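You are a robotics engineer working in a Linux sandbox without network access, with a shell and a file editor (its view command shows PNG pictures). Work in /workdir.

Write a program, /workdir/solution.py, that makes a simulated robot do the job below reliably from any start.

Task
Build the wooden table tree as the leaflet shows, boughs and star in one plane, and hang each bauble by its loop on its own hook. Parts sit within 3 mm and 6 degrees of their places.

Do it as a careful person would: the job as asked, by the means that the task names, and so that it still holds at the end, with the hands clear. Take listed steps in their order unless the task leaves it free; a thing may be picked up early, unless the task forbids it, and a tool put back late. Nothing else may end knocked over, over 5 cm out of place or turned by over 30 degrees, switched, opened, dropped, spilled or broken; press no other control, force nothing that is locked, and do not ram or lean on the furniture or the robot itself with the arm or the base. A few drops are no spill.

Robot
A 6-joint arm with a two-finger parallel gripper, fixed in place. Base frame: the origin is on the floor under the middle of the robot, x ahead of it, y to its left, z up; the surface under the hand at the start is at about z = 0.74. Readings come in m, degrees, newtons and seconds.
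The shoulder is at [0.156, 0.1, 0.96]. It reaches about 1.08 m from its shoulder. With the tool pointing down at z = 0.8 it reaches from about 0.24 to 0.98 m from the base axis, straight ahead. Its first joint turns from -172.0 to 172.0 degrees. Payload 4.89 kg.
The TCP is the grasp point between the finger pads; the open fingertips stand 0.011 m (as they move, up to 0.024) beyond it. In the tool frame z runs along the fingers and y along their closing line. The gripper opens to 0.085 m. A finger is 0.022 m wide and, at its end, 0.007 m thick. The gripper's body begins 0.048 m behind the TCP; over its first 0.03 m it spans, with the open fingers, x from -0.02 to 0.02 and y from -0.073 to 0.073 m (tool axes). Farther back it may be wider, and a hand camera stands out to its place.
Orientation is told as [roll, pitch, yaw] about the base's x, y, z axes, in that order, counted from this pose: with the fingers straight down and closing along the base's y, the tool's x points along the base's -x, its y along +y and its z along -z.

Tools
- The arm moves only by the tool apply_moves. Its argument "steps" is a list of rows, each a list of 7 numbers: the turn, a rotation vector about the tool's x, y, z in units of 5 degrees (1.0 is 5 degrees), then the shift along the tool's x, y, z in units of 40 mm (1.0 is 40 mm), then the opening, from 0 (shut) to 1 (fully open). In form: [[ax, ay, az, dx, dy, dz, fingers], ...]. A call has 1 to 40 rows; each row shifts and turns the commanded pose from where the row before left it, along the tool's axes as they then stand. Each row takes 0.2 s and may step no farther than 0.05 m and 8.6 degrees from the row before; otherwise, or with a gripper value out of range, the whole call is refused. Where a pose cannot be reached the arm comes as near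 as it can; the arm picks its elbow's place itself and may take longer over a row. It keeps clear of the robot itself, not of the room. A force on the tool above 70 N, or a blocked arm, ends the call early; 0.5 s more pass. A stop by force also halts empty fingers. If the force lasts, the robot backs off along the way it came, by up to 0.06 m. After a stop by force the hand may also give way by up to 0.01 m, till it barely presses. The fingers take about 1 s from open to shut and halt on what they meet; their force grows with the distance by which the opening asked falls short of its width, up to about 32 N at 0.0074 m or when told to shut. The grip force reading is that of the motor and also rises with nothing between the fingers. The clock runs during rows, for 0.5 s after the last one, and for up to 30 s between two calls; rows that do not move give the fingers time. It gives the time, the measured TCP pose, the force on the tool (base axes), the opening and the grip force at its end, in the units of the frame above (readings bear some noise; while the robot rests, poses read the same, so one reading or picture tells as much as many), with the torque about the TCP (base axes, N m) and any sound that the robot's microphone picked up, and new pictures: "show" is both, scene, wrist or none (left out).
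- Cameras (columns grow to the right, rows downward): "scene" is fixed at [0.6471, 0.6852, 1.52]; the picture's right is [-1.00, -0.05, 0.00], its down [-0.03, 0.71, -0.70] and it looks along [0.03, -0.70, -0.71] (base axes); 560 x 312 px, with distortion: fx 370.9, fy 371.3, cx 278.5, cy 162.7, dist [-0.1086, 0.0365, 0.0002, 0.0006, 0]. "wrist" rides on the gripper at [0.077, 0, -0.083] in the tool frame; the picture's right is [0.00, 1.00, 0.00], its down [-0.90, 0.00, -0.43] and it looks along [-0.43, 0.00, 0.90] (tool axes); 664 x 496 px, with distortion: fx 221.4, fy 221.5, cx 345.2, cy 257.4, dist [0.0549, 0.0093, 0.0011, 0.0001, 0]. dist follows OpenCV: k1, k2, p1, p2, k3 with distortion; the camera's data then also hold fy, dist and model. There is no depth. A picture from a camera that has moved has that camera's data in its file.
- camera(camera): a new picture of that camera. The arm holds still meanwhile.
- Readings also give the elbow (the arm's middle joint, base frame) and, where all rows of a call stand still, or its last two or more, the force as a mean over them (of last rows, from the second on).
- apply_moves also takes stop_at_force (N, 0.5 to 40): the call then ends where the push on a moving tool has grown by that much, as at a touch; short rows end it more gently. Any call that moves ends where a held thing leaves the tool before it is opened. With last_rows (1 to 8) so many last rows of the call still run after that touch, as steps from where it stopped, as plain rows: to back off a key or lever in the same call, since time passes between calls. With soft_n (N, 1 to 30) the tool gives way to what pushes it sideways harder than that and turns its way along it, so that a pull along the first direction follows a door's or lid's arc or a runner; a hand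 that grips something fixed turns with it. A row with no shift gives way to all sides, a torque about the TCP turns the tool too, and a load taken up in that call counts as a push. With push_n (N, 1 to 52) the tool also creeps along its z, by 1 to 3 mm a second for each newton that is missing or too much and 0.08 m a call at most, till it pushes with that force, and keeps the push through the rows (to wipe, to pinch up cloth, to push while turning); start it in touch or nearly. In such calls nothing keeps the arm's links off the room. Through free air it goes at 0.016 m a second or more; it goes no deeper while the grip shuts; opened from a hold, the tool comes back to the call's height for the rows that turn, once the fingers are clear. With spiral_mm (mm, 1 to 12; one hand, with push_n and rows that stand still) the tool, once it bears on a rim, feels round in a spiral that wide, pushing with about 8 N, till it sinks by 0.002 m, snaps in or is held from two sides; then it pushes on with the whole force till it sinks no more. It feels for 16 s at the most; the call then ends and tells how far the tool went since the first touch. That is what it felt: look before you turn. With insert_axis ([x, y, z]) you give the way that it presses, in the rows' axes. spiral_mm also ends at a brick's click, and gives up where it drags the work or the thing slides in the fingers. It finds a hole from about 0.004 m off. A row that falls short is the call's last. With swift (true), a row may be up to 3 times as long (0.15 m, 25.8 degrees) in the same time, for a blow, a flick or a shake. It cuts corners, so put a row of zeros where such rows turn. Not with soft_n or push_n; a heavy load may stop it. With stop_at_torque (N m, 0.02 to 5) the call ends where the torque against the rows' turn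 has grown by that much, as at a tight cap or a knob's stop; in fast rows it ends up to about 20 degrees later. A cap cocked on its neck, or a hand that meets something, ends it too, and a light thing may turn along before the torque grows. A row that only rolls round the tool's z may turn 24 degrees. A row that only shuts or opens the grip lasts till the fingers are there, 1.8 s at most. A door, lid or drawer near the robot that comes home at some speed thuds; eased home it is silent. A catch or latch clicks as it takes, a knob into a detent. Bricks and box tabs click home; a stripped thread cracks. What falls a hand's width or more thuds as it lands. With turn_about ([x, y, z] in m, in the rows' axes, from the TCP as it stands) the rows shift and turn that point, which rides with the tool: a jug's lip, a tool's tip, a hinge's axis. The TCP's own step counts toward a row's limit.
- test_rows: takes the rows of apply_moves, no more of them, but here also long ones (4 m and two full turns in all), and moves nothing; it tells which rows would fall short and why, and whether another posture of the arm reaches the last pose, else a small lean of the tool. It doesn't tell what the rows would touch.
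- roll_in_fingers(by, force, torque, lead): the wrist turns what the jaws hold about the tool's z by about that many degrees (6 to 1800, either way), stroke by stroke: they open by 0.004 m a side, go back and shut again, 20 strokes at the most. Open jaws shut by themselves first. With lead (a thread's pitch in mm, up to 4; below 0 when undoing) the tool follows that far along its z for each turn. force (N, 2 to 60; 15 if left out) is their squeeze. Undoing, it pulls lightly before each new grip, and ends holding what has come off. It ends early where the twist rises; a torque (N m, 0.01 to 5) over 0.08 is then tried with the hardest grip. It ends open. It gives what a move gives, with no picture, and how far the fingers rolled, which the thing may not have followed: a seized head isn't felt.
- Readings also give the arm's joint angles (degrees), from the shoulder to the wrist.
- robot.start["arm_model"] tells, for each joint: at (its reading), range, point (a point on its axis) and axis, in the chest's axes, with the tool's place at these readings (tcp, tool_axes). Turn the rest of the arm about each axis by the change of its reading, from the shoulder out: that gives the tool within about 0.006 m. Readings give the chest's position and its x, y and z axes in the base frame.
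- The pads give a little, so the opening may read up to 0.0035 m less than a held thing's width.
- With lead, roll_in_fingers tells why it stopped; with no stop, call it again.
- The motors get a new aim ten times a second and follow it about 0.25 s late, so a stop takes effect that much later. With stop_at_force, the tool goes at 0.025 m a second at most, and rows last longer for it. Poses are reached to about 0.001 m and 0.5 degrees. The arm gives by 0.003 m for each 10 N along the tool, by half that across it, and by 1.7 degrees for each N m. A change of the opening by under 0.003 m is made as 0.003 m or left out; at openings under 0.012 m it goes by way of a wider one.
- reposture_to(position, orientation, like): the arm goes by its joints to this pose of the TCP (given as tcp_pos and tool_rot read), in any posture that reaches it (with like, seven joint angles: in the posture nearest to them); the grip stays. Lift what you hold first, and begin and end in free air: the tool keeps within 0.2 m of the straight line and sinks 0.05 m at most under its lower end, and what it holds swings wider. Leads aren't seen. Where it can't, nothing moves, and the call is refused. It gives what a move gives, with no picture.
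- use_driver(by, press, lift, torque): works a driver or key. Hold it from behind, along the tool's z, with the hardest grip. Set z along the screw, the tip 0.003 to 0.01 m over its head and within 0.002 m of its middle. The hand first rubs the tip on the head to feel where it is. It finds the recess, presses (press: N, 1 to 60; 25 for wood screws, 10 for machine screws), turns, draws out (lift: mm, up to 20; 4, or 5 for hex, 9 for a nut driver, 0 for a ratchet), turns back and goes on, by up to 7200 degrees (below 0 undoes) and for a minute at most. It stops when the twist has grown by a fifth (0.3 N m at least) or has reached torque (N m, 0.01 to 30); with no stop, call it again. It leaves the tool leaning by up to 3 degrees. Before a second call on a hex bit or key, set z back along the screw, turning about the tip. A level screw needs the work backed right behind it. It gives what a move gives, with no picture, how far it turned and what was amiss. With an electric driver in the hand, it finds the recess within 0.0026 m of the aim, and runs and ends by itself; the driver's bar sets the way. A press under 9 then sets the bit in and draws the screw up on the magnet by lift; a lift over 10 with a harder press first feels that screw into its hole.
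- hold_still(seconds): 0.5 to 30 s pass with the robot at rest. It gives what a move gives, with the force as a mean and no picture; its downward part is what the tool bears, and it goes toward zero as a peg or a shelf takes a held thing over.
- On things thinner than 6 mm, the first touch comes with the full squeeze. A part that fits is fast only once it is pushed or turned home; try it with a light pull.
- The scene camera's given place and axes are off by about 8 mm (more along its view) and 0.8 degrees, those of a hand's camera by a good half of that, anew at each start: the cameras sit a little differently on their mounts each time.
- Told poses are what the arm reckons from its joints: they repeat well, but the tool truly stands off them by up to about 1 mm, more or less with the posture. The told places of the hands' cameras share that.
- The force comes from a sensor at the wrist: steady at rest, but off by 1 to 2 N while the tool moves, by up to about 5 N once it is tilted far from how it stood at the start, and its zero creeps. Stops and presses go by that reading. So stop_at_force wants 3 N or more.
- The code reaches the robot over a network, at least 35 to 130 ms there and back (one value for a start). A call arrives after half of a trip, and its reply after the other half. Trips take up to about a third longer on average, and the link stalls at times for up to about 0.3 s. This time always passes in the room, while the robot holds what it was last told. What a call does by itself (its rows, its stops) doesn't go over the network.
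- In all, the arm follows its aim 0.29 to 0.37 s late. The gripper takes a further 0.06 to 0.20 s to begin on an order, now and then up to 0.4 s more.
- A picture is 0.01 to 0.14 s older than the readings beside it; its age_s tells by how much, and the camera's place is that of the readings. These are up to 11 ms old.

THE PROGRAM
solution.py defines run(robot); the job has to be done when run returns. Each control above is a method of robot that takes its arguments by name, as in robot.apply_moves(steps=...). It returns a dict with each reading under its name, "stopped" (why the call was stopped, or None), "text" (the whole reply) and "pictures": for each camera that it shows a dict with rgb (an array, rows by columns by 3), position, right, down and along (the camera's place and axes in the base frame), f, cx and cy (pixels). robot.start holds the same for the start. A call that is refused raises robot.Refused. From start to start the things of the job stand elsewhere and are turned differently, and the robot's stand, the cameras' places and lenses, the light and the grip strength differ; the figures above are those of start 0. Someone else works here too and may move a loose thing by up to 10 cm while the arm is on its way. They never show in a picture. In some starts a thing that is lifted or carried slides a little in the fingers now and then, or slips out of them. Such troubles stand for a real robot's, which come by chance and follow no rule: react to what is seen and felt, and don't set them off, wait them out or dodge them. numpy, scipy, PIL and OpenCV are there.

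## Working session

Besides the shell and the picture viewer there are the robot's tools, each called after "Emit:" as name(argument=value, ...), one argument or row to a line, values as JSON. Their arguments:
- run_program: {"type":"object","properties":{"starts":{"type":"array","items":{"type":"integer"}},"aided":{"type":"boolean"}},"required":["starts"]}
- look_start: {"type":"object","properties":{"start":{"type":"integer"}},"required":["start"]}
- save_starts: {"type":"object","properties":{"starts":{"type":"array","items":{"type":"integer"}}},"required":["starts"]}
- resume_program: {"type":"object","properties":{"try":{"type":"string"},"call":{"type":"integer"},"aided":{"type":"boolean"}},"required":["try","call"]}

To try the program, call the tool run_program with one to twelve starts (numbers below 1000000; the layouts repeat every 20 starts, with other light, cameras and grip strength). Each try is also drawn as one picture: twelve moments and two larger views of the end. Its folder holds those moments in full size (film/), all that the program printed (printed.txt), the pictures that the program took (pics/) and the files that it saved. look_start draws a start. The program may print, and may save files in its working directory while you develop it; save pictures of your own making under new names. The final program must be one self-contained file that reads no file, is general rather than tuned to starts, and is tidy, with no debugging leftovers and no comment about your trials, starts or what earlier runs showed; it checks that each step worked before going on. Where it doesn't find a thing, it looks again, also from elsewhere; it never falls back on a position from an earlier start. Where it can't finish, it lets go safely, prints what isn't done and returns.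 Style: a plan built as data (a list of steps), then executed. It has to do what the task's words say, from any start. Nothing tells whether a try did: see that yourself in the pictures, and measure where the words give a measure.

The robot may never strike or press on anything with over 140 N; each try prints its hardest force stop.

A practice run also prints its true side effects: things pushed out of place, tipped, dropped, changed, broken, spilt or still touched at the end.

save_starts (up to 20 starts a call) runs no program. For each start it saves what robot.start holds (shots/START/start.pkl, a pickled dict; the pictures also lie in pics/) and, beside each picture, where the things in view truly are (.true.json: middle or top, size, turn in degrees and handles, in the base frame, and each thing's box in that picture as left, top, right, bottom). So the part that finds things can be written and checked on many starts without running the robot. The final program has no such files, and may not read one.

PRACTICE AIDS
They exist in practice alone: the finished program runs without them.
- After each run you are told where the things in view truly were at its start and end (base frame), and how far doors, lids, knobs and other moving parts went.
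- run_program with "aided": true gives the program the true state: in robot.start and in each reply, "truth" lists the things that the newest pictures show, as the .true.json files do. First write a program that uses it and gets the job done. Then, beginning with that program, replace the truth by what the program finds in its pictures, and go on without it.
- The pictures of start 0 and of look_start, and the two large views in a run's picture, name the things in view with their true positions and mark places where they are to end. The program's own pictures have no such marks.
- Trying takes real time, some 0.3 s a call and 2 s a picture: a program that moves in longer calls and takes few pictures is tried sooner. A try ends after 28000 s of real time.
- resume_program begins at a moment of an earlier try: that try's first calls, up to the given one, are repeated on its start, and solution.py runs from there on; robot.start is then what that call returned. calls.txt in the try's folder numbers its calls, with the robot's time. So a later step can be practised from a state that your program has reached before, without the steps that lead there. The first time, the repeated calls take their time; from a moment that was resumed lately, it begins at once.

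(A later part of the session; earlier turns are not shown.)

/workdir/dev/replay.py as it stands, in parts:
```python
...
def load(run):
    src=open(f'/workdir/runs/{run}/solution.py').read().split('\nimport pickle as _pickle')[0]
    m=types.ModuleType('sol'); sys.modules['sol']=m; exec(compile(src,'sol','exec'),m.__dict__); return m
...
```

View /workdir/runs/034_start130/film.png

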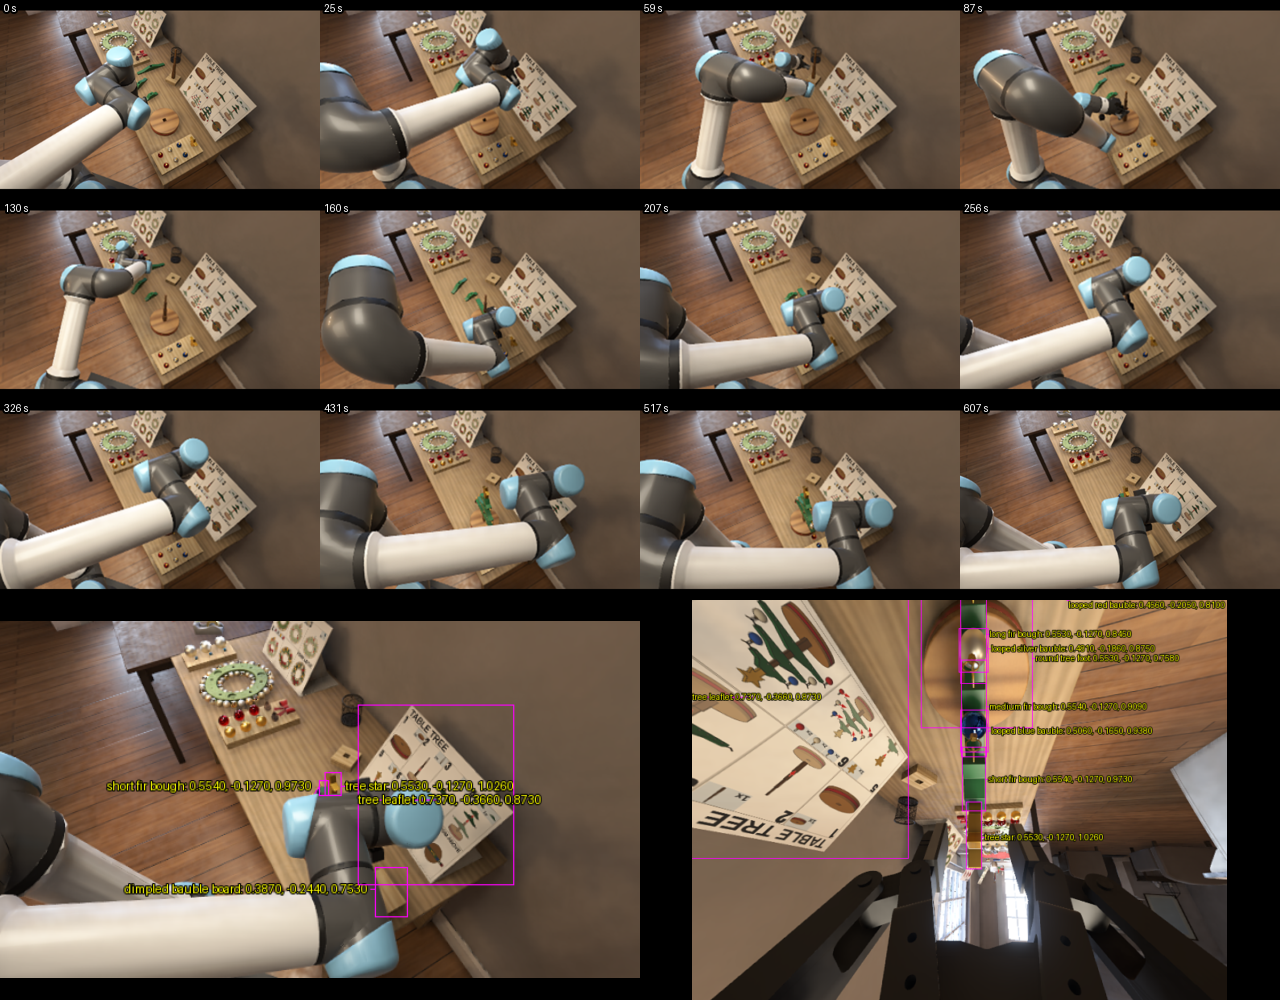

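```bash
cd /workdir; python3 - <<'E'
import pickle,numpy as np
L=pickle.load(open('runs/034_start120/log.pkl','rb'))
for r in L:
    if 92<=r['n']<=124 and r.get('truth'):
        d={t['name']:t for t in r['truth']}
        s=d.get('tree star'); k=d.get('stepped tree trunk'); b=d.get('short fir bough')
        print(r['n'],r['tcp_pos'],r['tool_rot'],s and (s['centre'],s['yaw'],s['tilt'],s['foot_top_z']),k and (k['centre'],k['yaw'],k['tilt']),b and b['centre'])
L=pickle.load(open('runs/034_start130/log.pkl','rb'))
for r in L[-3:]:
    print([(t['name'][7:10],t['centre']) for t in r.get('truth',[]) if 'looped' in t['name'] or 'stepped' in t['name']])
E
sed -n 254,284p runs/034_start120/trace.txt | cut -c1-200; grep -n 'TRUNK\|FOOT' runs/034_start120/trace.txt | cut -c1-170 | head -30; cat dev/show.py
```

```text
92 [0.5799, 0.0087, 1.1209] [-0.1, -25.0, -37.5] ([0.521, -0.253, 0.802], -133.0, 0, [0.766, 0.839]) ([0.592, 0.002, 0.879], -82.0, 0) [0.592, 0.002, 0.973]
93 [0.4868, -0.2228, 0.8716] [0.2, -24.9, 46.6] ([0.521, -0.253, 0.802], -133.0, 0, [0.766, 0.839]) ([0.592, 0.002, 0.879], -82.0, 0) [0.592, 0.002, 0.973]
94 [0.5203, -0.2539, 0.8717] [0.0, -25.2, 46.3] ([0.521, -0.253, 0.802], -133.0, 0, [0.766, 0.839]) ([0.592, 0.002, 0.879], -82.0, 0) [0.592, 0.002, 0.973]
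95 [0.5204, -0.253, 0.8227] [0.0, -25.2, 46.3] ([0.521, -0.253, 0.802], -133.0, 0, [0.766, 0.839]) ([0.592, 0.002, 0.879], -82.0, 0) [0.592, 0.002, 0.973]
96 [0.5205, -0.2531, 0.8227] [0.0, -25.2, 46.8] ([0.521, -0.253, 0.803], -133.0, 0, [0.766, 0.839]) ([0.592, 0.002, 0.879], -82.0, 0) [0.592, 0.002, 0.973]
97 [0.52, -0.2526, 0.8724] [0.1, -25.2, 46.8] ([0.52, -0.252, 0.852], -133.0, 0, [0.816, 0.889]) ([0.592, 0.002, 0.879], -82.0, 0) [0.592, 0.002, 0.973]
98 [0.6387, 0.008, 1.0963] [-0.3, -26.0, -82.4] ([0.638, 0.008, 1.063], 98.0, 17, [1.02, 1.107]) ([0.592, 0.002, 0.879], -82.0, 0) [0.592, 0.002, 0.973]
99 [0.5166, -0.0085, 1.0988] [-0.3, -25.4, -82.2] ([0.516, -0.008, 1.066], 98.0, 17, [1.022, 1.109]) ([0.592, 0.002, 0.879], -82.0, 0) [0.592, 0.002, 0.973]
100 [0.5924, -0.0, 1.0995] [0.1, -25.0, -81.5] ([0.592, 0.001, 1.066], 99.0, 16, [1.023, 1.11]) ([0.592, 0.002, 0.879], -82.0, 0) [0.592, 0.002, 0.973]
101 [0.5924, -0.0003, 1.077] [0.2, -25.0, -81.5] ([0.592, 0.0, 1.044], 99.0, 16, [1.001, 1.087]) ([0.592, 0.002, 0.879], -82.0, 0) [0.592, 0.003, 0.973]
102 [0.5924, -0.0003, 1.077] [0.2, -25.0, -81.5] ([0.592, 0.0, 1.044], 99.0, 16, [1.001, 1.087]) ([0.592, 0.002, 0.879], -82.0, 0) [0.592, 0.003, 0.973]
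103 [0.5922, -0.0002, 1.073] [-0.2, -24.4, -81.4] ([0.592, 0.001, 1.04], 99.0, 16, [0.997, 1.083]) ([0.592, 0.003, 0.879], -82.0, 1) [0.592, 0.004, 0.973]
104 [0.5933, -0.0004, 1.0718] [-0.2, -24.4, -80.9] ([0.593, 0.001, 1.039], 99.0, 16, [0.996, 1.082]) ([0.592, 0.003, 0.879], -82.0, 1) [0.592, 0.004, 0.973]
105 [0.5936, -0.0011, 1.0642] [-0.1, -24.0, -81.0] ([0.593, 0.0, 1.031], 99.0, 15, [0.988, 1.074]) ([0.592, 0.004, 0.879], -81.0, 1) [0.591, 0.006, 0.973]
106 [0.5938, -0.0012, 1.064] [-0.1, -24.0, -81.0] ([0.593, 0.0, 1.031], 99.0, 15, [0.988, 1.074]) ([0.592, 0.004, 0.879], -81.0, 1) [0.592, 0.006, 0.973]
107 [0.5938, -0.0012, 1.0641] [-0.1, -24.0, -81.0] ([0.593, 0.0, 1.031], 99.0, 15, [0.989, 1.074]) ([0.592, 0.004, 0.879], -82.0, 1) [0.592, 0.006, 0.973]
108 [0.5933, -0.0, 1.064] [0.0, -24.6, -81.1] ([0.593, 0.001, 1.031], 99.0, 16, [0.988, 1.074]) ([0.592, 0.004, 0.879], -81.0, 1) [0.591, 0.006, 0.973]
109 [0.5936, -0.0003, 1.0632] [-0.3, -24.6, -80.9] ([0.593, 0.001, 1.031], 99.0, 14, [0.989, 1.073]) ([0.592, 0.005, 0.879], -81.0, 1) [0.591, 0.007, 0.973]
110 [0.5934, -0.0005, 1.0641] [-0.2, -24.6, -80.9] ([0.593, 0.001, 1.032], 99.0, 14, [0.989, 1.074]) ([0.592, 0.005, 0.879], -82.0, 1) [0.591, 0.007, 0.973]
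111 [0.5931, -0.0011, 1.0632] [0.5, -24.1, -81.6] ([0.593, 0.001, 1.031], 99.0, 13, [0.989, 1.073]) ([0.592, 0.005, 0.879], -81.0, 1) [0.592, 0.007, 0.973]
112 [0.5934, -0.0016, 1.0623] [0.4, -24.1, -81.5] ([0.593, 0.001, 1.031], 99.0, 10, [0.99, 1.072]) ([0.592, 0.005, 0.879], -82.0, 2) [0.591, 0.008, 0.973]
113 [0.5936, -0.0015, 1.0626] [0.4, -24.1, -81.5] ([0.593, 0.001, 1.031], 99.0, 10, [0.99, 1.072]) ([0.592, 0.005, 0.879], -82.0, 2) [0.591, 0.008, 0.973]
114 [0.5946, -0.001, 1.0616] [-0.9, -24.3, -80.5] ([0.594, 0.001, 1.03], 99.0, 10, [0.989, 1.071]) ([0.592, 0.006, 0.879], -81.0, 2) [0.592, 0.008, 0.973]
115 [0.5947, -0.0014, 1.0599] [-1.0, -24.3, -80.4] ([0.594, 0.001, 1.03], 99.0, 7, [0.99, 1.069]) ([0.592, 0.006, 0.879], -81.0, 2) [0.591, 0.009, 0.973]
116 [0.5947, -0.0013, 1.0601] [-0.9, -24.3, -80.4] ([0.594, 0.001, 1.03], 99.0, 7, [0.99, 1.07]) ([0.592, 0.006, 0.879], -81.0, 2) [0.591, 0.009, 0.973]
117 [0.5938, 0.0015, 1.0607] [-0.9, -27.4, -81.3] ([0.593, 0.003, 1.03], 98.0, 10, [0.989, 1.071]) ([0.591, 0.006, 0.879], -82.0, 2) [0.591, 0.01, 0.973]
118 [0.594, 0.0014, 1.0545] [-0.6, -27.7, -81.1] ([0.594, 0.002, 1.028], 99.0, 2, [0.99, 1.066]) ([0.592, 0.007, 0.879], -82.0, 3) [0.591, 0.012, 0.973]
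119 [0.594, 0.0014, 1.0545] [-0.7, -27.6, -81.0] ([0.594, 0.002, 1.028], 99.0, 2, [0.99, 1.066]) ([0.591, 0.007, 0.879], -82.0, 3) [0.591, 0.012, 0.973]
120 [0.594, 0.001, 1.055] [-0.7, -27.8, -81.0] ([0.645, -0.101, 0.765], 67.0, 59, [0.741, 0.79]) ([0.592, 0.002, 0.879], -82.0, 0) [0.592, 0.003, 0.973]
121 [0.59, 0.0295, 1.1009] [-1.0, -27.2, -80.8] ([0.65, -0.092, 0.747], 86.0, 90, [0.74, 0.754]) ([0.592, 0.002, 0.879], -82.0, 0) [0.592, 0.003, 0.973]
122 [0.5794, -0.0017, 1.179] [0.2, -25.0, 7.6] ([0.65, -0.092, 0.747], 86.0, 90, [0.74, 0.754]) ([0.592, 0.002, 0.879], -82.0, 0) [0.592, 0.003, 0.973]
123 [0.5816, 0.0082, 1.1783] [-0.1, -24.8, -36.8] ([0.65, -0.092, 0.747], 86.0, 90, [0.74, 0.754]) ([0.592, 0.002, 0.879], -82.0, 0) [0.592, 0.003, 0.973]
124 [0.5824, 0.0124, 1.1783] [-0.1, -25.3, -49.8] ([0.65, -0.092, 0.747], 86.0, 90, [0.74, 0.754]) ([0.592, 0.002, 0.879], -82.0, 0) [0.592, 0.003, 0.973]
[(' tr', [0.554, -0.127, 0.879]), ('red', [0.456, -0.205, 0.81]), ('red', [0.651, -0.051, 0.81]), ('sil', [0.481, -0.186, 0.875]), ('sil', [0.626, -0.07, 0.874]), ('blu', [0.601, -0.089, 0.938]), ('blu', [0.506, -0.165, 0.938])]
[(' tr', [0.554, -0.127, 0.879]), ('red', [0.456, -0.205, 0.81]), ('red', [0.651, -0.051, 0.81]), ('sil', [0.481, -0.186, 0.875]), ('sil', [0.626, -0.07, 0.874]), ('blu', [0.601, -0.089, 0.938]), ('blu', [0.506, -0.165, 0.938])]
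[(' tr', [0.554, -0.127, 0.879]), ('red', [0.456, -0.205, 0.81]), ('red', [0.651, -0.051, 0.81]), ('sil', [0.481, -0.186, 0.875]), ('sil', [0.626, -0.07, 0.874]), ('blu', [0.601, -0.089, 0.938]), ('blu', [0.506, -0.165, 0.938])]
  fit66 TRUNK v2 sup 0.68 moved [ 0.28 -0.02  0.  ] [ 0.   -0.04  0.  ] -> [590.51   1.1  746.05] yaw 97.74 up [0.11 0.09]
  fit67 STAR v2 sup 0.36 moved [-0.69 -0.93  0.33] [ 0.5  -0.11  1.86] -> [593.93  -0.88 991.06] yaw 99.75 up [0.41 1.01]
== seek star after #123
    #124 t=362.4 4r {'show': 'wrist'} [ 582.4   12.4 1178.3] F[-0.1, -0.5, -1.5] gap 0.0346   
    #125 t=365.0 9r {'show': 'wrist'} [ 577.3    1.8 1178. ] F[0.9, -0.1, -1.6] gap 0.0346   
    #126 t=367.6 9r {'show': 'wrist'} [ 582.1   -9.6 1178.1] F[0.6, -0.1, -0.9] gap 0.0346   
  fit68 STAR v3 sup 0.41 moved [ 0.61 -2.98  0.96] [-4.25 -0.74 -0.41] -> [588.87  -3.76 991.02] yaw 62.35 up [-4.    1.39]
== find_fallen star after #126
    #127 t=373.4 15r {'show': 'wrist'} [ 545.4   56.3 1014.6] F[-0.3, -0.4, -1.6] gap 0.0346   
    #128 t=376.6 12r {'show': 'wrist'} [ 519.7   -0.7 1015.6] F[0.5, -0.4, -1.5] gap 0.0346   
    #129 t=379.3 9r {'show': 'wrist'} [ 546.   -56.1 1014.5] F[0.9, 0.2, -0.7] gap 0.0346   
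  sightings ['[941.91 309.67 776.  ] yaw 0.00 up [0. 0.]', '[896.91 348.67 776.  ] yaw 0.00 up [0. 0.]', '[617.91 -92.33 740.  ] yaw 0.00 up [0. 0.]'] 2.6s
    #130 t=386.2 22r {'show': 'wrist'} [944.8 307.4 884.7] F[0.1, -0.7, -1.5] gap 0.0346   
    #131 t=389.6 13r {'show': 'wrist'} [946.  311.6 885.7] F[1.3, -0.3, -1.2] gap 0.0346   
    #132 t=393.1 13r {'show': 'wrist'} [943.4 313.6 884.7] F[1.4, -0.7, 0.0] gap 0.0346   
  sightings ['[919.91 374.67 766.  ] yaw 0.00 up [0. 0.]', '[964.91 320.67 766.  ] yaw 0.00 up [0. 0.]'] 2.0s
  fit69 STAR v3 sup 0.41 moved [ 0.97 -1.07 -0.77] [-1.3  -1.67 -0.77] -> [927.64 378.09 777.25] yaw 19.43 up [7.96 0.32]
  fit70 STAR v3 sup 0.37 moved [-1.88  1.28 -0.74] [1.07 2.63 7.18] -> [935.78 380.51 754.26] yaw -12.79 up [ 2.22 -1.76]
    #133 t=427.9 20r {'show': 'wrist'} [901.4 346.5 885.4] F[0.4, -0.3, -1.1] gap 0.0346   
    #134 t=431.4 13r {'show': 'wrist'} [900.8 350.  885.1] F[1.0, -0.4, -0.8] gap 0.0346   
    #135 t=434.8 13r {'show': 'wrist'} [898.4 352.5 885.2] F[1.6, -0.4, 0.4] gap 0.0346   
  sightings ['[877.91 413.67 766.  ] yaw 0.00 up [0. 0.]', '[961.91 323.67 776.  ] yaw 0.00 up [0. 0.]', '[919.91 365.67 766.  ] yaw 0.00 up [0. 0.]'] 2.5s
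  fit71 STAR v3 sup 0.41 moved [0.48 0.77 1.05] [ 1.07 -1.24  1.59] -> [895.99 419.89 782.05] yaw -42.42 up [-1.63  0.07]
  fit72 STAR v3 sup 0.38 moved [ 0.15 -0.94 -0.78] [-0.75  0.55  0.15] -> [895.26 414.73 754.22] yaw 0.14 up [0.55 0.75]
    #136 t=472.0 32r {'show': 'wrist'} [519.1 -76.4 938.3] F[0.7, 0.0, -1.8] gap 0.0346   
    #137 t=475.6 14r {'show': 'wrist'} [ 570.7 -133.6  892.8] F[1.8, -0.8, -0.2] gap 0.0346   
    #138 t=478.8 11r {'show': 'wrist'} [ 607.9 -153.9  891.7] F[1.8, -0.8, 1.1] gap 0.0346   
  sightings ['[ 643.91 -102.33  740.  ] yaw 0.00 up [0. 0.]', '[ 625.91 -138.33  776.  ] yaw 0.00 up [0. 0.]', '[601.91 -90.33 776.  ] yaw 0.00 up [0. 0.]'] 1.0s
  fit73 STAR v3 sup 0.86 moved [ 2.45 -2.28  2.57] [ 0.1   1.74 -0.6 ] -> [612.14 -89.98 747.72] yaw 85.74 up [57.14 -4.26]
  way seat star None 0.0s
  way lay star None 0.0s
4:  find FOOT [585.11  -4.61 739.26] yaw 8.38 up [0. 0.] 0.2s
17:  find FOOT [590.8   2.  740. ] yaw 8.70 up [0. 0.] 3.7s
18:  find TRUNK [885.34 -88.66 745.  ] yaw -40.50 up [0. 0.] 7.2s
28:  fit0 TRUNK v2 sup 0.85 moved [-0.23  0.31  0.  ] [-0.09 -0.11 18.94] -> [885.49 -88.31 745.  ] yaw -41.56 up [0.   0.14]
30:  fit1 TRUNK v1 sup 0.78 moved [-1.08  0.22  0.  ] [-0.05 -0.2  -0.14] -> [884.83 -87.43 745.  ] yaw -41.69 up [-0.12  0.31]
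31:  fit2 TRUNK v3 sup 0.83 moved [-0.68  0.26  0.  ] [0.06 0.17 0.02] -> [885.15 -87.66 745.  ] yaw -41.53 up [ 0.09 -0.02]
38:  fit3 TRUNK v2 sup 0.91 moved [0.4  0.18 0.49] [ 0.03  0.31 -0.35] -> [84.93  0.18 76.35] yaw -179.47 up [-42.84  -0.03]
40:  fit4 FOOT v2 sup 0.95 moved [0.59 0.42 0.  ] [0.   0.   0.22] -> [591.31   2.5  740.  ] yaw 8.92 up [0. 0.]
41:  fit5 FOOT_HOLE v2 sup 1.00 moved [-0.02 -0.03  0.  ] [0.   0.   0.01] -> [591.3    2.48 740.  ] yaw 8.94 up [0. 0.]
46:  fit6 TRUNK v1 sup 0.88 moved [ 0.2  -0.22 -0.44] [ 0.04  0.04 -0.28] -> [85.13 -0.04 76.8 ] yaw -179.05 up [-42.86  -0.07]
47:  fit7 TRUNK v1 sup 0.93 moved [ 0.   -0.24  0.13] [-0.02  0.01 -0.13] -> [85.11 -0.06 77.7 ] yaw -179.29 up [-42.04  -0.02]
57:  fit8 TRUNK v1 sup 0.90 moved [-1.24 -0.07 -0.47] [0.08 0.15 0.03] -> [86.3  -0.1  76.18] yaw -179.10 up [-42.96  -0.16]
58:  fit9 TRUNK v1 sup 0.90 moved [-2.83 -0.13  0.02] [-0.    1.3   0.14] -> [86.55 -0.14 75.48] yaw -179.26 up [-42.93  -0.08]
65:  fit10 FOOT v2 sup 0.86 moved [-0.41 -1.14  0.  ] [0.11 0.1  0.  ] -> [591.06   1.28 740.  ] yaw 8.94 up [ 0.12 -0.1 ]
66:  fit11 TRUNK v2 sup 0.89 moved [ 0.21  0.47 -0.  ] [-0.23 -0.18 -1.33] -> [590.58   0.61 745.68] yaw 7.55 up [0.17 0.19]
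85:  fit17 TRUNK v2 sup 0.83 moved [0.74 0.01 0.04] [-0.02 -0.12  0.32] -> [590.47   1.34 746.04] yaw 97.87 up [0.16 0.07]
106:  fit22 TRUNK v2 sup 0.86 moved [-0.13 -0.11  0.  ] [ 0.01 -0.03  0.  ] -> [590.6    1.23 746.04] yaw 97.87 up [0.17 0.04]
126:  fit29 TRUNK v2 sup 0.78 moved [-0.01  0.16 -0.21] [ 0.01  0.01 -0.05] -> [590.44   1.2  745.83] yaw 97.83 up [0.18 0.05]
147:  fit34 TRUNK v2 sup 0.88 moved [ 0.03  0.16 -0.  ] [ 0.03  0.01 -0.  ] -> [590.27   1.2  745.83] yaw 97.83 up [0.21 0.07]
167:  fit41 TRUNK v2 sup 0.81 moved [-0.9  -0.06 -0.09] [ 0.    0.07 -0.02] -> [590.46   0.32 745.74] yaw 97.80 up [0.2  0.13]
189:  fit46 TRUNK v2 sup 0.81 moved [ 0.49 -0.23  0.  ] [-0.06 -0.03 -0.  ] -> [590.62   0.83 745.74] yaw 97.80 up [0.14 0.1 ]
209:  fit53 TRUNK v2 sup 0.77 moved [0.   0.1  0.31] [-0.03  0.03 -0.06] -> [590.52   0.82 746.05] yaw 97.74 up [0.11 0.12]
254:  fit66 TRUNK v2 sup 0.68 moved [ 0.28 -0.02  0.  ] [ 0.   -0.04  0.  ] -> [590.51   1.1  746.05] yaw 97.74 up [0.11 0.09]
exec(open('/workdir/dev/tools.py').read())
# show.py size cols run:fit[:view] ...   (size<0: whole picture)
size,cols=int(sys.argv[1]),int(sys.argv[2]); ims=[]; run=None
for a in sys.argv[3:]:
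    p=a.split(':')
    if '_' in p[0]: run=p.pop(0)
    f,V=fitviews(run,int(p[0]))
    for v in (V if len(p)<2 else [V[int(p[1])]]):
        im=np.ascontiguousarray(draw(v,[(SHAPES[f['shape']],f['pose'])],sc=4 if size>0 else 2,crop=size>0,size=abs(size))[::-1,::-1]); cv2.putText(im,f"{p[0]} #{v.n} {f['support']:.2f}",(3,14),0,0.5,(255,255,0),1); ims.append(im)
sheet(ims,cols)
```

```bash
cd /workdir; cat dev/tools.py; cat dev/t41.py; ls -la /tmp/wood.pkl; python3 dev/show.py 500 3 034_start120:49 51:0 51:1 54 65
```

```text
import sys,pickle,glob,os,json
sys.path.insert(0,'/workdir/dev')
for f in sorted(glob.glob('/workdir/src/*.py')): exec(compile(open(f).read(),f,'exec'),globals())
np.set_printoptions(precision=2,suppress=True,linewidth=180)
def tool_of(r):
    T=pose(r['tcp_pos']); T[:3,:3]=Rotation.from_euler('xyz',r['tool_rot'],degrees=True).as_matrix()@np.diag([-1.,1,-1]); return T
def loadviews(run,mount):
    return [View(r['pictures']['wrist'],mount,tool_of(r),r['finger_gap']) for r in pickle.load(open(f'/workdir/runs/{run}/log.pkl','rb')) if isinstance(r,dict) and r.get('pictures') and 'wrist' in r['pictures']]
def draw(view,items,sc=3,crop=True,pad=25,size=None,hand=False):
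    im=np.ascontiguousarray(view.image.astype(np.uint8)[...,::-1]); im=(255*(im/255.)**0.8).astype(np.uint8)
    im=cv2.resize(im,None,fx=sc,fy=sc,interpolation=cv2.INTER_CUBIC); allp=[]
    for shape,T in items:
        idx,px,n,w=marks_in_sight(view,shape.seen_from(carry(inverse(T),view.eye)),T); allp.append(px)
        for p in px: cv2.circle(im,tuple(np.round(((p+.5)*sc-.5)*16).astype(int)),16,(255,0,255),-1,cv2.LINE_AA,4)
    if hand:
        s,T=view.blockers[0]
        for c in s.corners:
            P=carry(T,c); P=np.concatenate([a+(b-a)*np.linspace(0,1,12)[:,None] for a in P for b in P]); P=P[(P-view.eye)@view.camera[:3,2]>0.01]
            cv2.polylines(im,[cv2.convexHull((view.project(P)*sc).astype(np.int32))],True,(0,255,255),1)
    if crop and allp and len(np.concatenate(allp)):
        p=np.concatenate(allp); c=(p.min(0)+p.max(0))/2; h=(p.max(0)-p.min(0)).max()/2+pad
        im=cv2.getRectSubPix(im,(int(2*h*sc),int(2*h*sc)),tuple(float(x) for x in c*sc))
    if size: im=cv2.resize(im,(size,int(size*im.shape[0]/im.shape[1])),interpolation=cv2.INTER_AREA)
    return im
def sheet(ims,cols,out='/workdir/v/a.png'):
    H=max(i.shape[0] for i in ims);W=max(i.shape[1] for i in ims)
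    ims=[cv2.copyMakeBorder(i,0,H-i.shape[0],0,W-i.shape[1],0) for i in ims]
    while len(ims)%cols: ims.append(ims[0]*0)
    cv2.imwrite(out,np.vstack([np.hstack(ims[i:i+cols]) for i in range(0,len(ims),cols)]))
def sp(T): return f"{np.round(T[:3,3]*1000,2)} yaw {yaw_of(T):.2f} up {np.round(np.degrees(T[:2,2]),2)}"
def survey_run(n): return [os.path.basename(p) for p in glob.glob(f'/workdir/runs/00[789]_start{n}')][0]
def survey(n,mount=None): return loadviews(survey_run(n),mount)
def truths(n):
    out={}
    for r in pickle.load(open(f'/workdir/runs/{survey_run(n)}/log.pkl','rb')):
        for t in r.get('truth',[]): out[t['name'],tuple(t['centre'])]=t
    return list(out.values())
def true_of(ts,name): return [t for t in ts if name in t['name']]
SHAPES={k:v for k,v in list(globals().items()) if isinstance(v,Shape)}; SHAPES.update({n:k.shape for n,k in KINDS.items() if 'bough' in n})
_logs={}
def runlog(run):
    if run not in _logs: _logs[run]=(pickle.load(open(f'/workdir/runs/{run}/log.pkl','rb')),pickle.load(open(f'/workdir/runs/{run}/fits.pkl','rb')))
    return _logs[run]
def fitviews(run,i):
    L,F=runlog(run); f=F[i]; V=[]
    for n,cam,bl in f['views']:
        r=L[n]; v=View(r['pictures']['wrist'],None,tool_of(r),r['finger_gap']); v.camera=cam; v.n=n; V.append(v.behind(*[(SHAPES[s],P) for s,P in bl if s]))
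    return f,V
exec(open('/workdir/dev/tools.py').read())
# all in-hand fits of wooden parts, with truth
C=[]
for run in sorted(os.path.basename(p) for p in glob.glob('/workdir/runs/0*_start*') if os.path.basename(p)[:3] in('015','017','019','021','022','023')):
    L,F=runlog(run); seen=set()
    for i,f in enumerate(F):
        if not f['shape'] or f['shape'] in('BAUBLE','BALL') or not f['views']: continue
        n,cam,bl=f['views'][-1]
        if norm(cam[:3,3])>.2 or n in seen: continue
        seen.add(n); tool=tool_of(L[n]); name={'TRUNK':'trunk','STAR':'star'}.get(f['shape'],f['shape']); key={'trunk':'stepped'}.get(name,name.split()[0])
        tr=[t for t in L[n]['truth'] if key in t['name']]
        if not tr or sum(c['run']==run and c['name']==name for c in C)>=3: continue
        V=[(dict(L[m]['pictures']['wrist']),tool_of(L[m]),L[m]['finger_gap'],cam,bl) for m,cam,bl in f['views']]
        C.append(dict(run=run,i=i,n=n,name=name,tool=tool,truth=tr[0],held=f['T'],old=f['pose'],sup=f['support'],V=V))
    _logs.clear()
pickle.dump(C,open('/tmp/wood.pkl','wb')); print(len(C),collections.Counter(c['name'] for c in C))
for name,mid in (('trunk',.133),('long bough',.017),('medium bough',.017),('short bough',.017),('star',.0364)):
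    E=np.array([(c['tool']@c['old'])[:3,:3].T@(carry(c['tool']@c['old'],mid*Z)-c['truth']['centre'])*1000*(np.sign(c['old'][0,0]) if 0 else 1) for c in C if c['name']==name])
    print(name,'median err',np.median(E,0),'mad',np.median(np.abs(E-np.median(E,0)),0),'sup',np.percentile([c['sup'] for c in C if c['name']==name],(5,25,50)))
-rw-r--r-- 1 agent agent 761759787 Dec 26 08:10 /tmp/wood.pkl
```

View /workdir/v/a.png

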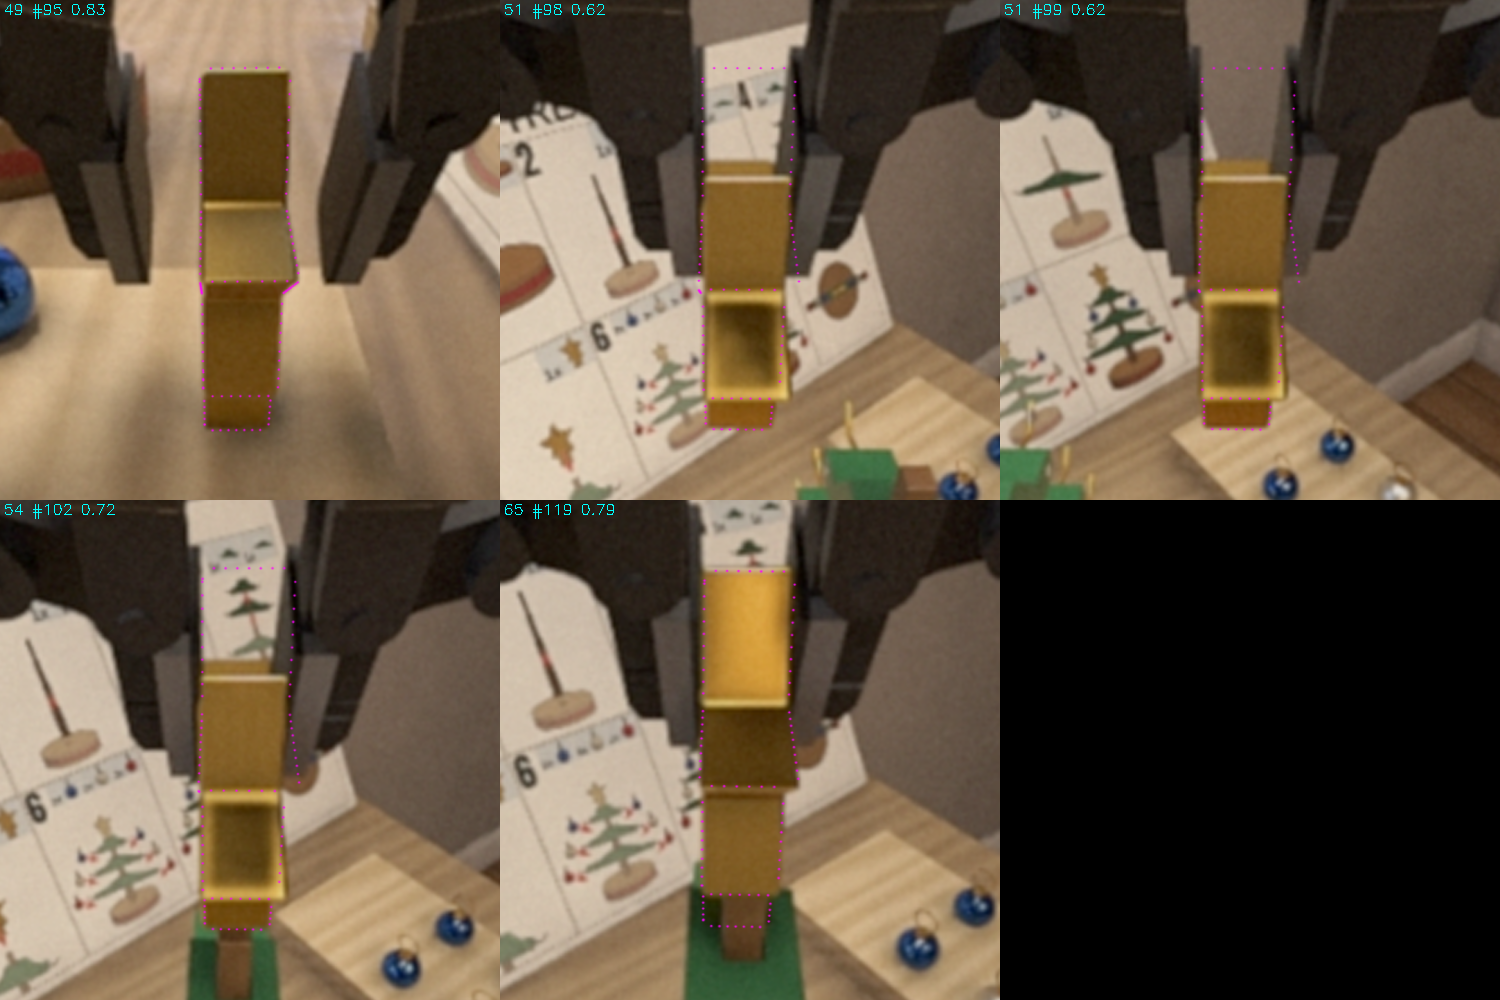

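```bash
cd /workdir; cat dev/t33.py; ls dev/t4[2-6].py; cat dev/t43.py; ls runs | cut -c1-3 | sort | uniq -c | tail -22; du -sh runs; df -h /workdir /tmp | tail -2; free -g
```

```text
exec(open('/workdir/dev/tools.py').read())
# true in-hand poses over time (centre in the tool frame, tilt, yaw) for each grasp, shown only where it changed
for run in sys.argv[1:]:
    L=pickle.load(open(f'/workdir/runs/{run}/log.pkl','rb')); first=None; last=None
    for r in L:
        held=r['call']=='apply_moves' and r['args']['steps'][-1][6]==0 and r['finger_gap']>0.005
        if not held:
            if r.get('pictures') and 'truth' in r: prev=r
            first=None; continue
        if not r.get('pictures'): continue
        T=tool_of(r); pad=carry(T,PADS)
        key={0.024:'bough',0.016:'trunk',0.014:'star',0.028:'bauble'}; w=min(key,key=lambda k:abs(k-r['finger_gap']-.0002))
        pick=lambda r,pad:min([t for t in r['truth'] if key[w] in t['name'] and 'board' not in t['name'] and 'block' not in t['name']] or [None],key=lambda t:0 if t is None else norm(np.array(t['centre'])-pad))
        t=pick(r,pad)
        if t is None or norm(np.array(t['centre'])-pad)>0.06: continue
        if first is None:
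            T0=tool_of(prev); t0=pick(prev,carry(T0,PADS)); first=last=(carry(inverse(T0),t0['centre'])*1000,t0['tilt'])
        c=carry(inverse(T),t['centre'])*1000
        if norm(c-last[0])>2.4: print(run,r['n'],t['name'],'d tool',(c-first[0]).round(1),'d world',(T[:3,:3]@(c-first[0])).round(1),'tilt',t['tilt'],'lean %.0f'%(180-tilt_of(T)),'was lean %.0f'%(180-tilt_of(T0))); last=(c,t['tilt'])
dev/t42.py
dev/t43.py
dev/t44.py
dev/t45.py
dev/t46.py
import pickle,numpy as np,collections
np.set_printoptions(precision=2,suppress=True,linewidth=180)
D=pickle.load(open('/tmp/cands0.pkl','rb'))+pickle.load(open('/tmp/cands1.pkl','rb'))
def good(st,tol=lambda sc:0.8): return (st[:,2]>0)&(np.abs(st[:,0])<tol(st[:,3]))
def avg(g,w): return (g*w).sum()/max(w.sum(),1e-9)
def s0(st): return avg(good(st),st[:,1])
def s0t(st): return avg(good(st,lambda sc:np.clip(.5*sc,.8,1.6)),st[:,1])
def sdir(st,tol=lambda sc:0.8):
    g=good(st,tol); a=st[:,11]**2
    return (avg(g,st[:,1]*a)+avg(g,st[:,1]*(1-a)))/2
def sdirt(st): return sdir(st,lambda sc:np.clip(.5*sc,.8,1.6))
def sv(st,tol=lambda sc:0.8): return avg(good(st,tol),st[:,1]*st[:,11]**2)
def svt(st): return sv(st,lambda sc:np.clip(.5*sc,.8,1.6))
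def s31(st): return (3*svt(st)+avg(good(st,lambda sc:np.clip(.5*sc,.8,1.6)),st[:,1]*st[:,10]**2))/4
def bad(c,name): return np.linalg.norm(c['err'])>3.2 or abs(c['dt'])>3.5
for name,S in (('s0',s0),('s0t',s0t),('sdir',sdir),('sdirt',sdirt),('sv',sv),('svt',svt),('s31',s31)):
    for d in D:
        for c in d['cands']: c['s']=S(c['st']) if len(c['st']) else 0
    for lam,hy in ((0,.08),(0,.03),(.01,.03),(.02,.03),(.02,.08),(.02,0),(.04,.03)):
        n=collections.Counter()
        for d in D:
            cs=d['cands']; m=[c['s']-lam*c['d'][0]**2+(hy if i==0 else 0) for i,c in enumerate(cs)]
            if all(bad(c,d['name']) for c in cs): n['none']+=1; continue
            if bad(cs[int(np.argmax(m))],d['name']): n[d['mode']+' '+d['name'][:4]]+=1
        print(name,lam,hy,sum(n.values())-n['none'],dict(sorted(n.items())))
print(len(D))
      1 013
      1 014
      4 015
      1 016
      8 017
      4 018
     12 019
      2 020
      4 021
      8 022
     10 023
      8 024
      6 025
      8 026
     12 027
     12 028
      1 029
      1 030
      1 031
      6 032
      8 033
     12 034
20G	runs
/dev/vda        252G   22G   60G  27% /
/dev/vda        252G   22G   60G  27% /
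               total        used        free      shared  buff/cache   available
Mem:               3           0           2           0           0           3
Swap:              0           0           0
```

```bash
cd /workdir; time python3 dev/t33.py $(ls runs | grep -E '^0(19|22|23|24|27|28|34)_') > /tmp/slides.txt 2>&1; wc -l /tmp/slides.txt; grep -v bough /tmp/slides.txt | cut -c1-170 | awk '{k=$1 $4 $5 $6; if (c[k]++<3) print}' | head -90
```

```text
139 /tmp/slides.txt
019_start23 132 looped silver bauble d tool [ 0.4 -1.1 -3.6] d world [1.4 2.  2.9] tilt 8 lean 26 was lean 25
019_start23 142 looped silver bauble d tool [ 0.6 -0.6 -9.9] d world [4.1 2.9 8.6] tilt 8 lean 26 was lean 25
019_start25 117 looped red bauble d tool [ 0.   0.4 -8. ] d world [2.2 1.6 7.5] tilt 10 lean 20 was lean 20
019_start27 118 looped red bauble d tool [-0.2  0.4 -3.1] d world [-0.8 -1.1  2.8] tilt 5 lean 30 was lean 30
019_start28 19 stepped tree trunk d tool [-1.4 -1.3  1.5] d world [2.4 0.4 0.1] tilt 0 lean 48 was lean 48
019_start28 126 looped red bauble d tool [-2.   0.9 -1.1] d world [0.1 1.6 1.9] tilt 1 lean 31 was lean 30
019_start28 135 looped silver bauble d tool [ 1.7 -1.2 -2. ] d world [1.1 2.5 0.8] tilt 7 lean 32 was lean 30
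019_start28 147 looped silver bauble d tool [-2.5 -0.  -0.5] d world [1.4 1.2 1.7] tilt 9 lean 29 was lean 30
019_start34 133 looped silver bauble d tool [-1.2  2.4 -0.4] d world [ 2.  -1.5  1. ] tilt 10 lean 31 was lean 30
019_start35 135 looped silver bauble d tool [-2.4 -0.6 -0.4] d world [-1.7 -1.2  1.4] tilt 5 lean 32 was lean 30
019_start37 119 looped red bauble d tool [-1.   0.4 -2.4] d world [-0.4 -0.4  2.6] tilt 5 lean 29 was lean 30
022_start24 105 tree star d tool [-0.4  2.4  0.2] d world [-2.   1.4  0. ] tilt 0 lean 25 was lean 25
022_start35 142 looped silver bauble d tool [-2.3 -0.8 -0.1] d world [-1.9 -1.1  1.1] tilt 13 lean 31 was lean 30
022_start42 162 looped silver bauble d tool [-3.3 -0.  -1.4] d world [ 0.5 -2.1  2.8] tilt 5 lean 30 was lean 30
022_start42 175 looped silver bauble d tool [ 0.4 -0.2 -2.9] d world [ 0.6 -1.7  2.3] tilt 6 lean 30 was lean 30
022_start42 186 looped blue bauble d tool [-2.5  0.5 -5.5] d world [0.3 0.7 6. ] tilt 2 lean 30 was lean 30
022_start42 200 looped blue bauble d tool [-1.1  0.8 -3. ] d world [-0.9 -0.8  3.1] tilt 1 lean 30 was lean 30
022_start47 130 looped silver bauble d tool [-0.9 -0.3 -2.5] d world [ 0.1 -0.5  2.6] tilt 8 lean 30 was lean 30
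022_start47 142 looped silver bauble d tool [-1.2 -0.4 -4.1] d world [-0.5  1.2  4.1] tilt 2 lean 30 was lean 30
023_start52 18 stepped tree trunk d tool [19.4 -0.6  5.9] d world [ -8.3  -2.4 -18.4] tilt 4 lean 48 was lean 48
023_start52 118 looped red bauble d tool [-1.9 -0.4 -4.2] d world [0.4 0.1 4.6] tilt 4 lean 23 was lean 25
023_start54 18 stepped tree trunk d tool [2.3 0.8 0.6] d world [-0.8  1.1 -2.1] tilt 0 lean 48 was lean 48
023_start54 151 looped silver bauble d tool [-0.6  0.5 -3.1] d world [0.8 0.8 3. ] tilt 9 lean 30 was lean 30
023_start54 187 looped blue bauble d tool [-0.3 -0.3 -4.8] d world [-0.5 -2.1  4.3] tilt 8 lean 30 was lean 30
023_start56 108 looped red bauble d tool [-0.5 -0.1 -4.2] d world [-0.4 -1.8  3.8] tilt 1 lean 32 was lean 30
023_start56 117 looped red bauble d tool [-0.8  0.8 -4.9] d world [1.7 1.9 4.3] tilt 10 lean 40 was lean 30
023_start56 119 looped red bauble d tool [ 0.   1.2 -9.9] d world [3.3 5.6 7.6] tilt 12 lean 42 was lean 30
023_start56 130 looped silver bauble d tool [-0.5 -0.2 -2.7] d world [-0.3 -0.8  2.6] tilt 3 lean 30 was lean 30
023_start57 18 stepped tree trunk d tool [2.2 0.9 2.1] d world [-0.1  0.9 -3. ] tilt 1 lean 48 was lean 48
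023_start57 156 looped blue bauble d tool [-0.4 -2.2 -0.8] d world [-2.2 -0.4  0.9] tilt 5 lean 31 was lean 30
023_start59 36 stepped tree trunk d tool [-6.6  0.2 -1.7] d world [ 1.4 -2.6  6.2] tilt 0 lean 50 was lean 47
023_start59 50 stepped tree trunk d tool [-2.   0.   1.4] d world [ 0.9 -2.2  0.5] tilt 0 lean 47 was lean 46
023_start59 56 stepped tree trunk d tool [-8.1 -1.   0. ] d world [ 1.2 -5.3  6.1] tilt 0 lean 49 was lean 46
024_start57 153 looped silver bauble d tool [-1.2  1.3 -6.4] d world [0.8 2.4 6.2] tilt 4 lean 31 was lean 30
024_start59 102 tree star d tool [ 2.1  1.1 -1.9] d world [-2.9 -0.1  0.8] tilt 1 lean 26 was lean 25
024_start59 136 looped red bauble d tool [ 1.8  0.8 -1.9] d world [-2.7 -0.2  0.7] tilt 2 lean 31 was lean 30
024_start63 148 looped silver bauble d tool [-2.3  0.5 -0.9] d world [1.3 1.  1.9] tilt 9 lean 29 was lean 30
024_start63 160 looped silver bauble d tool [-1.7  2.  -1.1] d world [-0.6 -2.2  1.7] tilt 3 lean 24 was lean 25
024_start75 143 looped silver bauble d tool [-0.8 -0.7 -5.7] d world [-0.6 -2.1  5.3] tilt 2 lean 30 was lean 30
024_start75 169 looped blue bauble d tool [-1.1  0.7 -2.8] d world [ 0.9 -0.   3. ] tilt 0 lean 30 was lean 30
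027_start80 117 looped red bauble d tool [ 0.2 -1.9 -1.6] d world [-2.   0.7  1.3] tilt 3 lean 31 was lean 30
027_start80 129 looped red bauble d tool [-1.7 -1.2 -1.4] d world [1.1 1.  2. ] tilt 7 lean 31 was lean 30
027_start80 178 looped blue bauble d tool [-0.1 -2.1 -1.3] d world [-2.2  0.3  1.2] tilt 10 lean 31 was lean 30
027_start82 117 looped red bauble d tool [-1.8  1.9 -0.8] d world [ 2.1 -0.7  1.6] tilt 5 lean 30 was lean 30
027_start82 144 looped silver bauble d tool [-2.5  1.  -0.8] d world [ 1.2 -1.5  2.1] tilt 1 lean 32 was lean 30
027_start83 95 tree star d tool [-0.6 -2.4  0.2] d world [ 1.2 -2.2  0.1] tilt 0 lean 25 was lean 25
027_start83 127 looped red bauble d tool [-0.9  2.7 -2. ] d world [-0.2 -3.3  1. ] tilt 31 lean 27 was lean 25
027_start83 128 looped red bauble d tool [-2.3  0.4 -0.7] d world [ 1.3 -1.3  1.6] tilt 7 lean 25 was lean 25
027_start83 131 looped red bauble d tool [-0.8  2.9 -1.8] d world [ 0.8 -3.4  0.5] tilt 36 lean 26 was lean 25
027_start83 155 looped silver bauble d tool [-1.5  3.   0.2] d world [-0.6 -3.2  0.9] tilt 6 lean 26 was lean 25
027_start85 117 looped red bauble d tool [-0.2 -0.6 -3.2] d world [-0.8  0.6  3.1] tilt 1 lean 22 was lean 20
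027_start85 179 looped blue bauble d tool [ 0.1  0.7 -3.1] d world [ 0.6 -1.6  2.6] tilt 1 lean 30 was lean 30
027_start86 155 looped silver bauble d tool [-1.1  0.7 -3.3] d world [-0.7 -0.7  3.5] tilt 4 lean 29 was lean 30
027_start86 166 looped blue bauble d tool [ 0.7 -0.6 -4.4] d world [-0.7  2.8  3.5] tilt 1 lean 31 was lean 30
027_start88 182 looped blue bauble d tool [-0.5 -0.6 -5.3] d world [1.3 2.  4.8] tilt 2 lean 31 was lean 30
027_start89 28 stepped tree trunk d tool [ 2.3 -0.8  1.2] d world [-0.2 -1.  -2.5] tilt 1 lean 49 was lean 48
028_start100 166 looped blue bauble d tool [-1.2  1.5 -1.4] d world [-1.4  0.1  2. ] tilt 1 lean 31 was lean 30
028_start93 128 looped red bauble d tool [-0.4  0.3 -5.2] d world [2.3 0.4 4.7] tilt 7 lean 30 was lean 30
028_start93 167 looped blue bauble d tool [ 0.  -0.2 -3.8] d world [-1.8 -1.6  2.9] tilt 1 lean 39 was lean 40
028_start93 178 looped blue bauble d tool [-1.1  0.3 -7.7] d world [2.9 0.6 7.2] tilt 10 lean 30 was lean 30
028_start94 181 looped blue bauble d tool [-0.9  0.5 -5. ] d world [-1.1 -1.5  4.8] tilt 3 lean 31 was lean 30
028_start95 122 looped red bauble d tool [-0.7 -0.4 -2.5] d world [-0.1 -0.8  2.5] tilt 3 lean 32 was lean 30
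028_start95 138 looped red bauble d tool [-2.5 -0.6 -0.3] d world [-1.3 -1.3  1.8] tilt 1 lean 37 was lean 35
028_start95 148 looped silver bauble d tool [-0.9 -1.5 -1.6] d world [ 1.2 -0.9  1.9] tilt 4 lean 30 was lean 30
028_start95 161 looped silver bauble d tool [-1.8  0.4 -5. ] d world [0.1 1.  5.2] tilt 17 lean 31 was lean 30
028_start97 100 tree star d tool [3.1 1.5 5.8] d world [ 1.3  0.6 -6.6] tilt 11 lean 25 was lean 25
028_start97 158 looped silver bauble d tool [-0.2 -1.1 -2.3] d world [ 1.3 -0.8  2.1] tilt 10 lean 31 was lean 30
028_start97 170 looped silver bauble d tool [ 0.  -0.4 -7. ] d world [-1.1  3.4  6.1] tilt 6 lean 30 was lean 30
028_start97 185 looped blue bauble d tool [-0.4  0.2 -2.8] d world [-0.   1.1  2.6] tilt 1 lean 31 was lean 30
028_start98 153 looped silver bauble d tool [-0.5  0.3 -3.9] d world [1.6 0.5 3.5] tilt 5 lean 31 was lean 30
028_start98 154 looped silver bauble d tool [-0.1  0.2 -6.7] d world [3.  1.6 5.7] tilt 5 lean 31 was lean 30
034_start120 98 tree star d tool [ 6.2 -0.1 11. ] d world [ -0.3   0.8 -12.6] tilt 17 lean 26 was lean 25
034_start120 116 tree star d tool [6.1 0.5 7.5] d world [ 0.   2.5 -9.4] tilt 7 lean 24 was lean 25
034_start120 119 tree star d tool [4.4 0.8 4.3] d world [ 0.5  2.  -5.8] tilt 2 lean 28 was lean 25
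034_start121 117 looped red bauble d tool [-1.7 -1.6 -1. ] d world [ 0.  -2.   1.6] tilt 10 lean 25 was lean 25
034_start121 131 looped red bauble d tool [ 0.5 -1.  -2.4] d world [2.  0.  1.7] tilt 9 lean 30 was lean 30
034_start121 141 looped silver bauble d tool [-1.9  1.5 -0. ] d world [2.2 0.3 1. ] tilt 3 lean 30 was lean 30
034_start121 155 looped silver bauble d tool [-0.6  2.  -1.4] d world [-1.  -1.7  1.6] tilt 10 lean 31 was lean 30
034_start122 178 looped blue bauble d tool [-1.   0.1 -4. ] d world [ 0.4 -1.1  4. ] tilt 0 lean 30 was lean 30
034_start129 18 stepped tree trunk d tool [19.6  0.6  6.9] d world [ -7.7  -2.3 -19.2] tilt 4 lean 48 was lean 48
034_start129 166 looped blue bauble d tool [-0.6 -0.1 -3.7] d world [1.3 0.5 3.5] tilt 4 lean 31 was lean 30
034_start130 183 looped blue bauble d tool [-1.6 -0.7 -1.9] d world [ 0.7 -0.3  2.4] tilt 5 lean 30 was lean 30
034_start131 114 looped red bauble d tool [-1.   0.7 -2.9] d world [0.7 0.5 3. ] tilt 6 lean 31 was lean 30
034_start131 174 looped blue bauble d tool [-0.7  1.  -2.2] d world [-1.1 -0.4  2.3] tilt 4 lean 30 was lean 30
034_start131 175 looped blue bauble d tool [-1.   1.1 -5.4] d world [-1.2 -1.7  5.2] tilt 3 lean 30 was lean 30
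real	0m11.196s
user	0m3.277s
sys	0m3.583s
```

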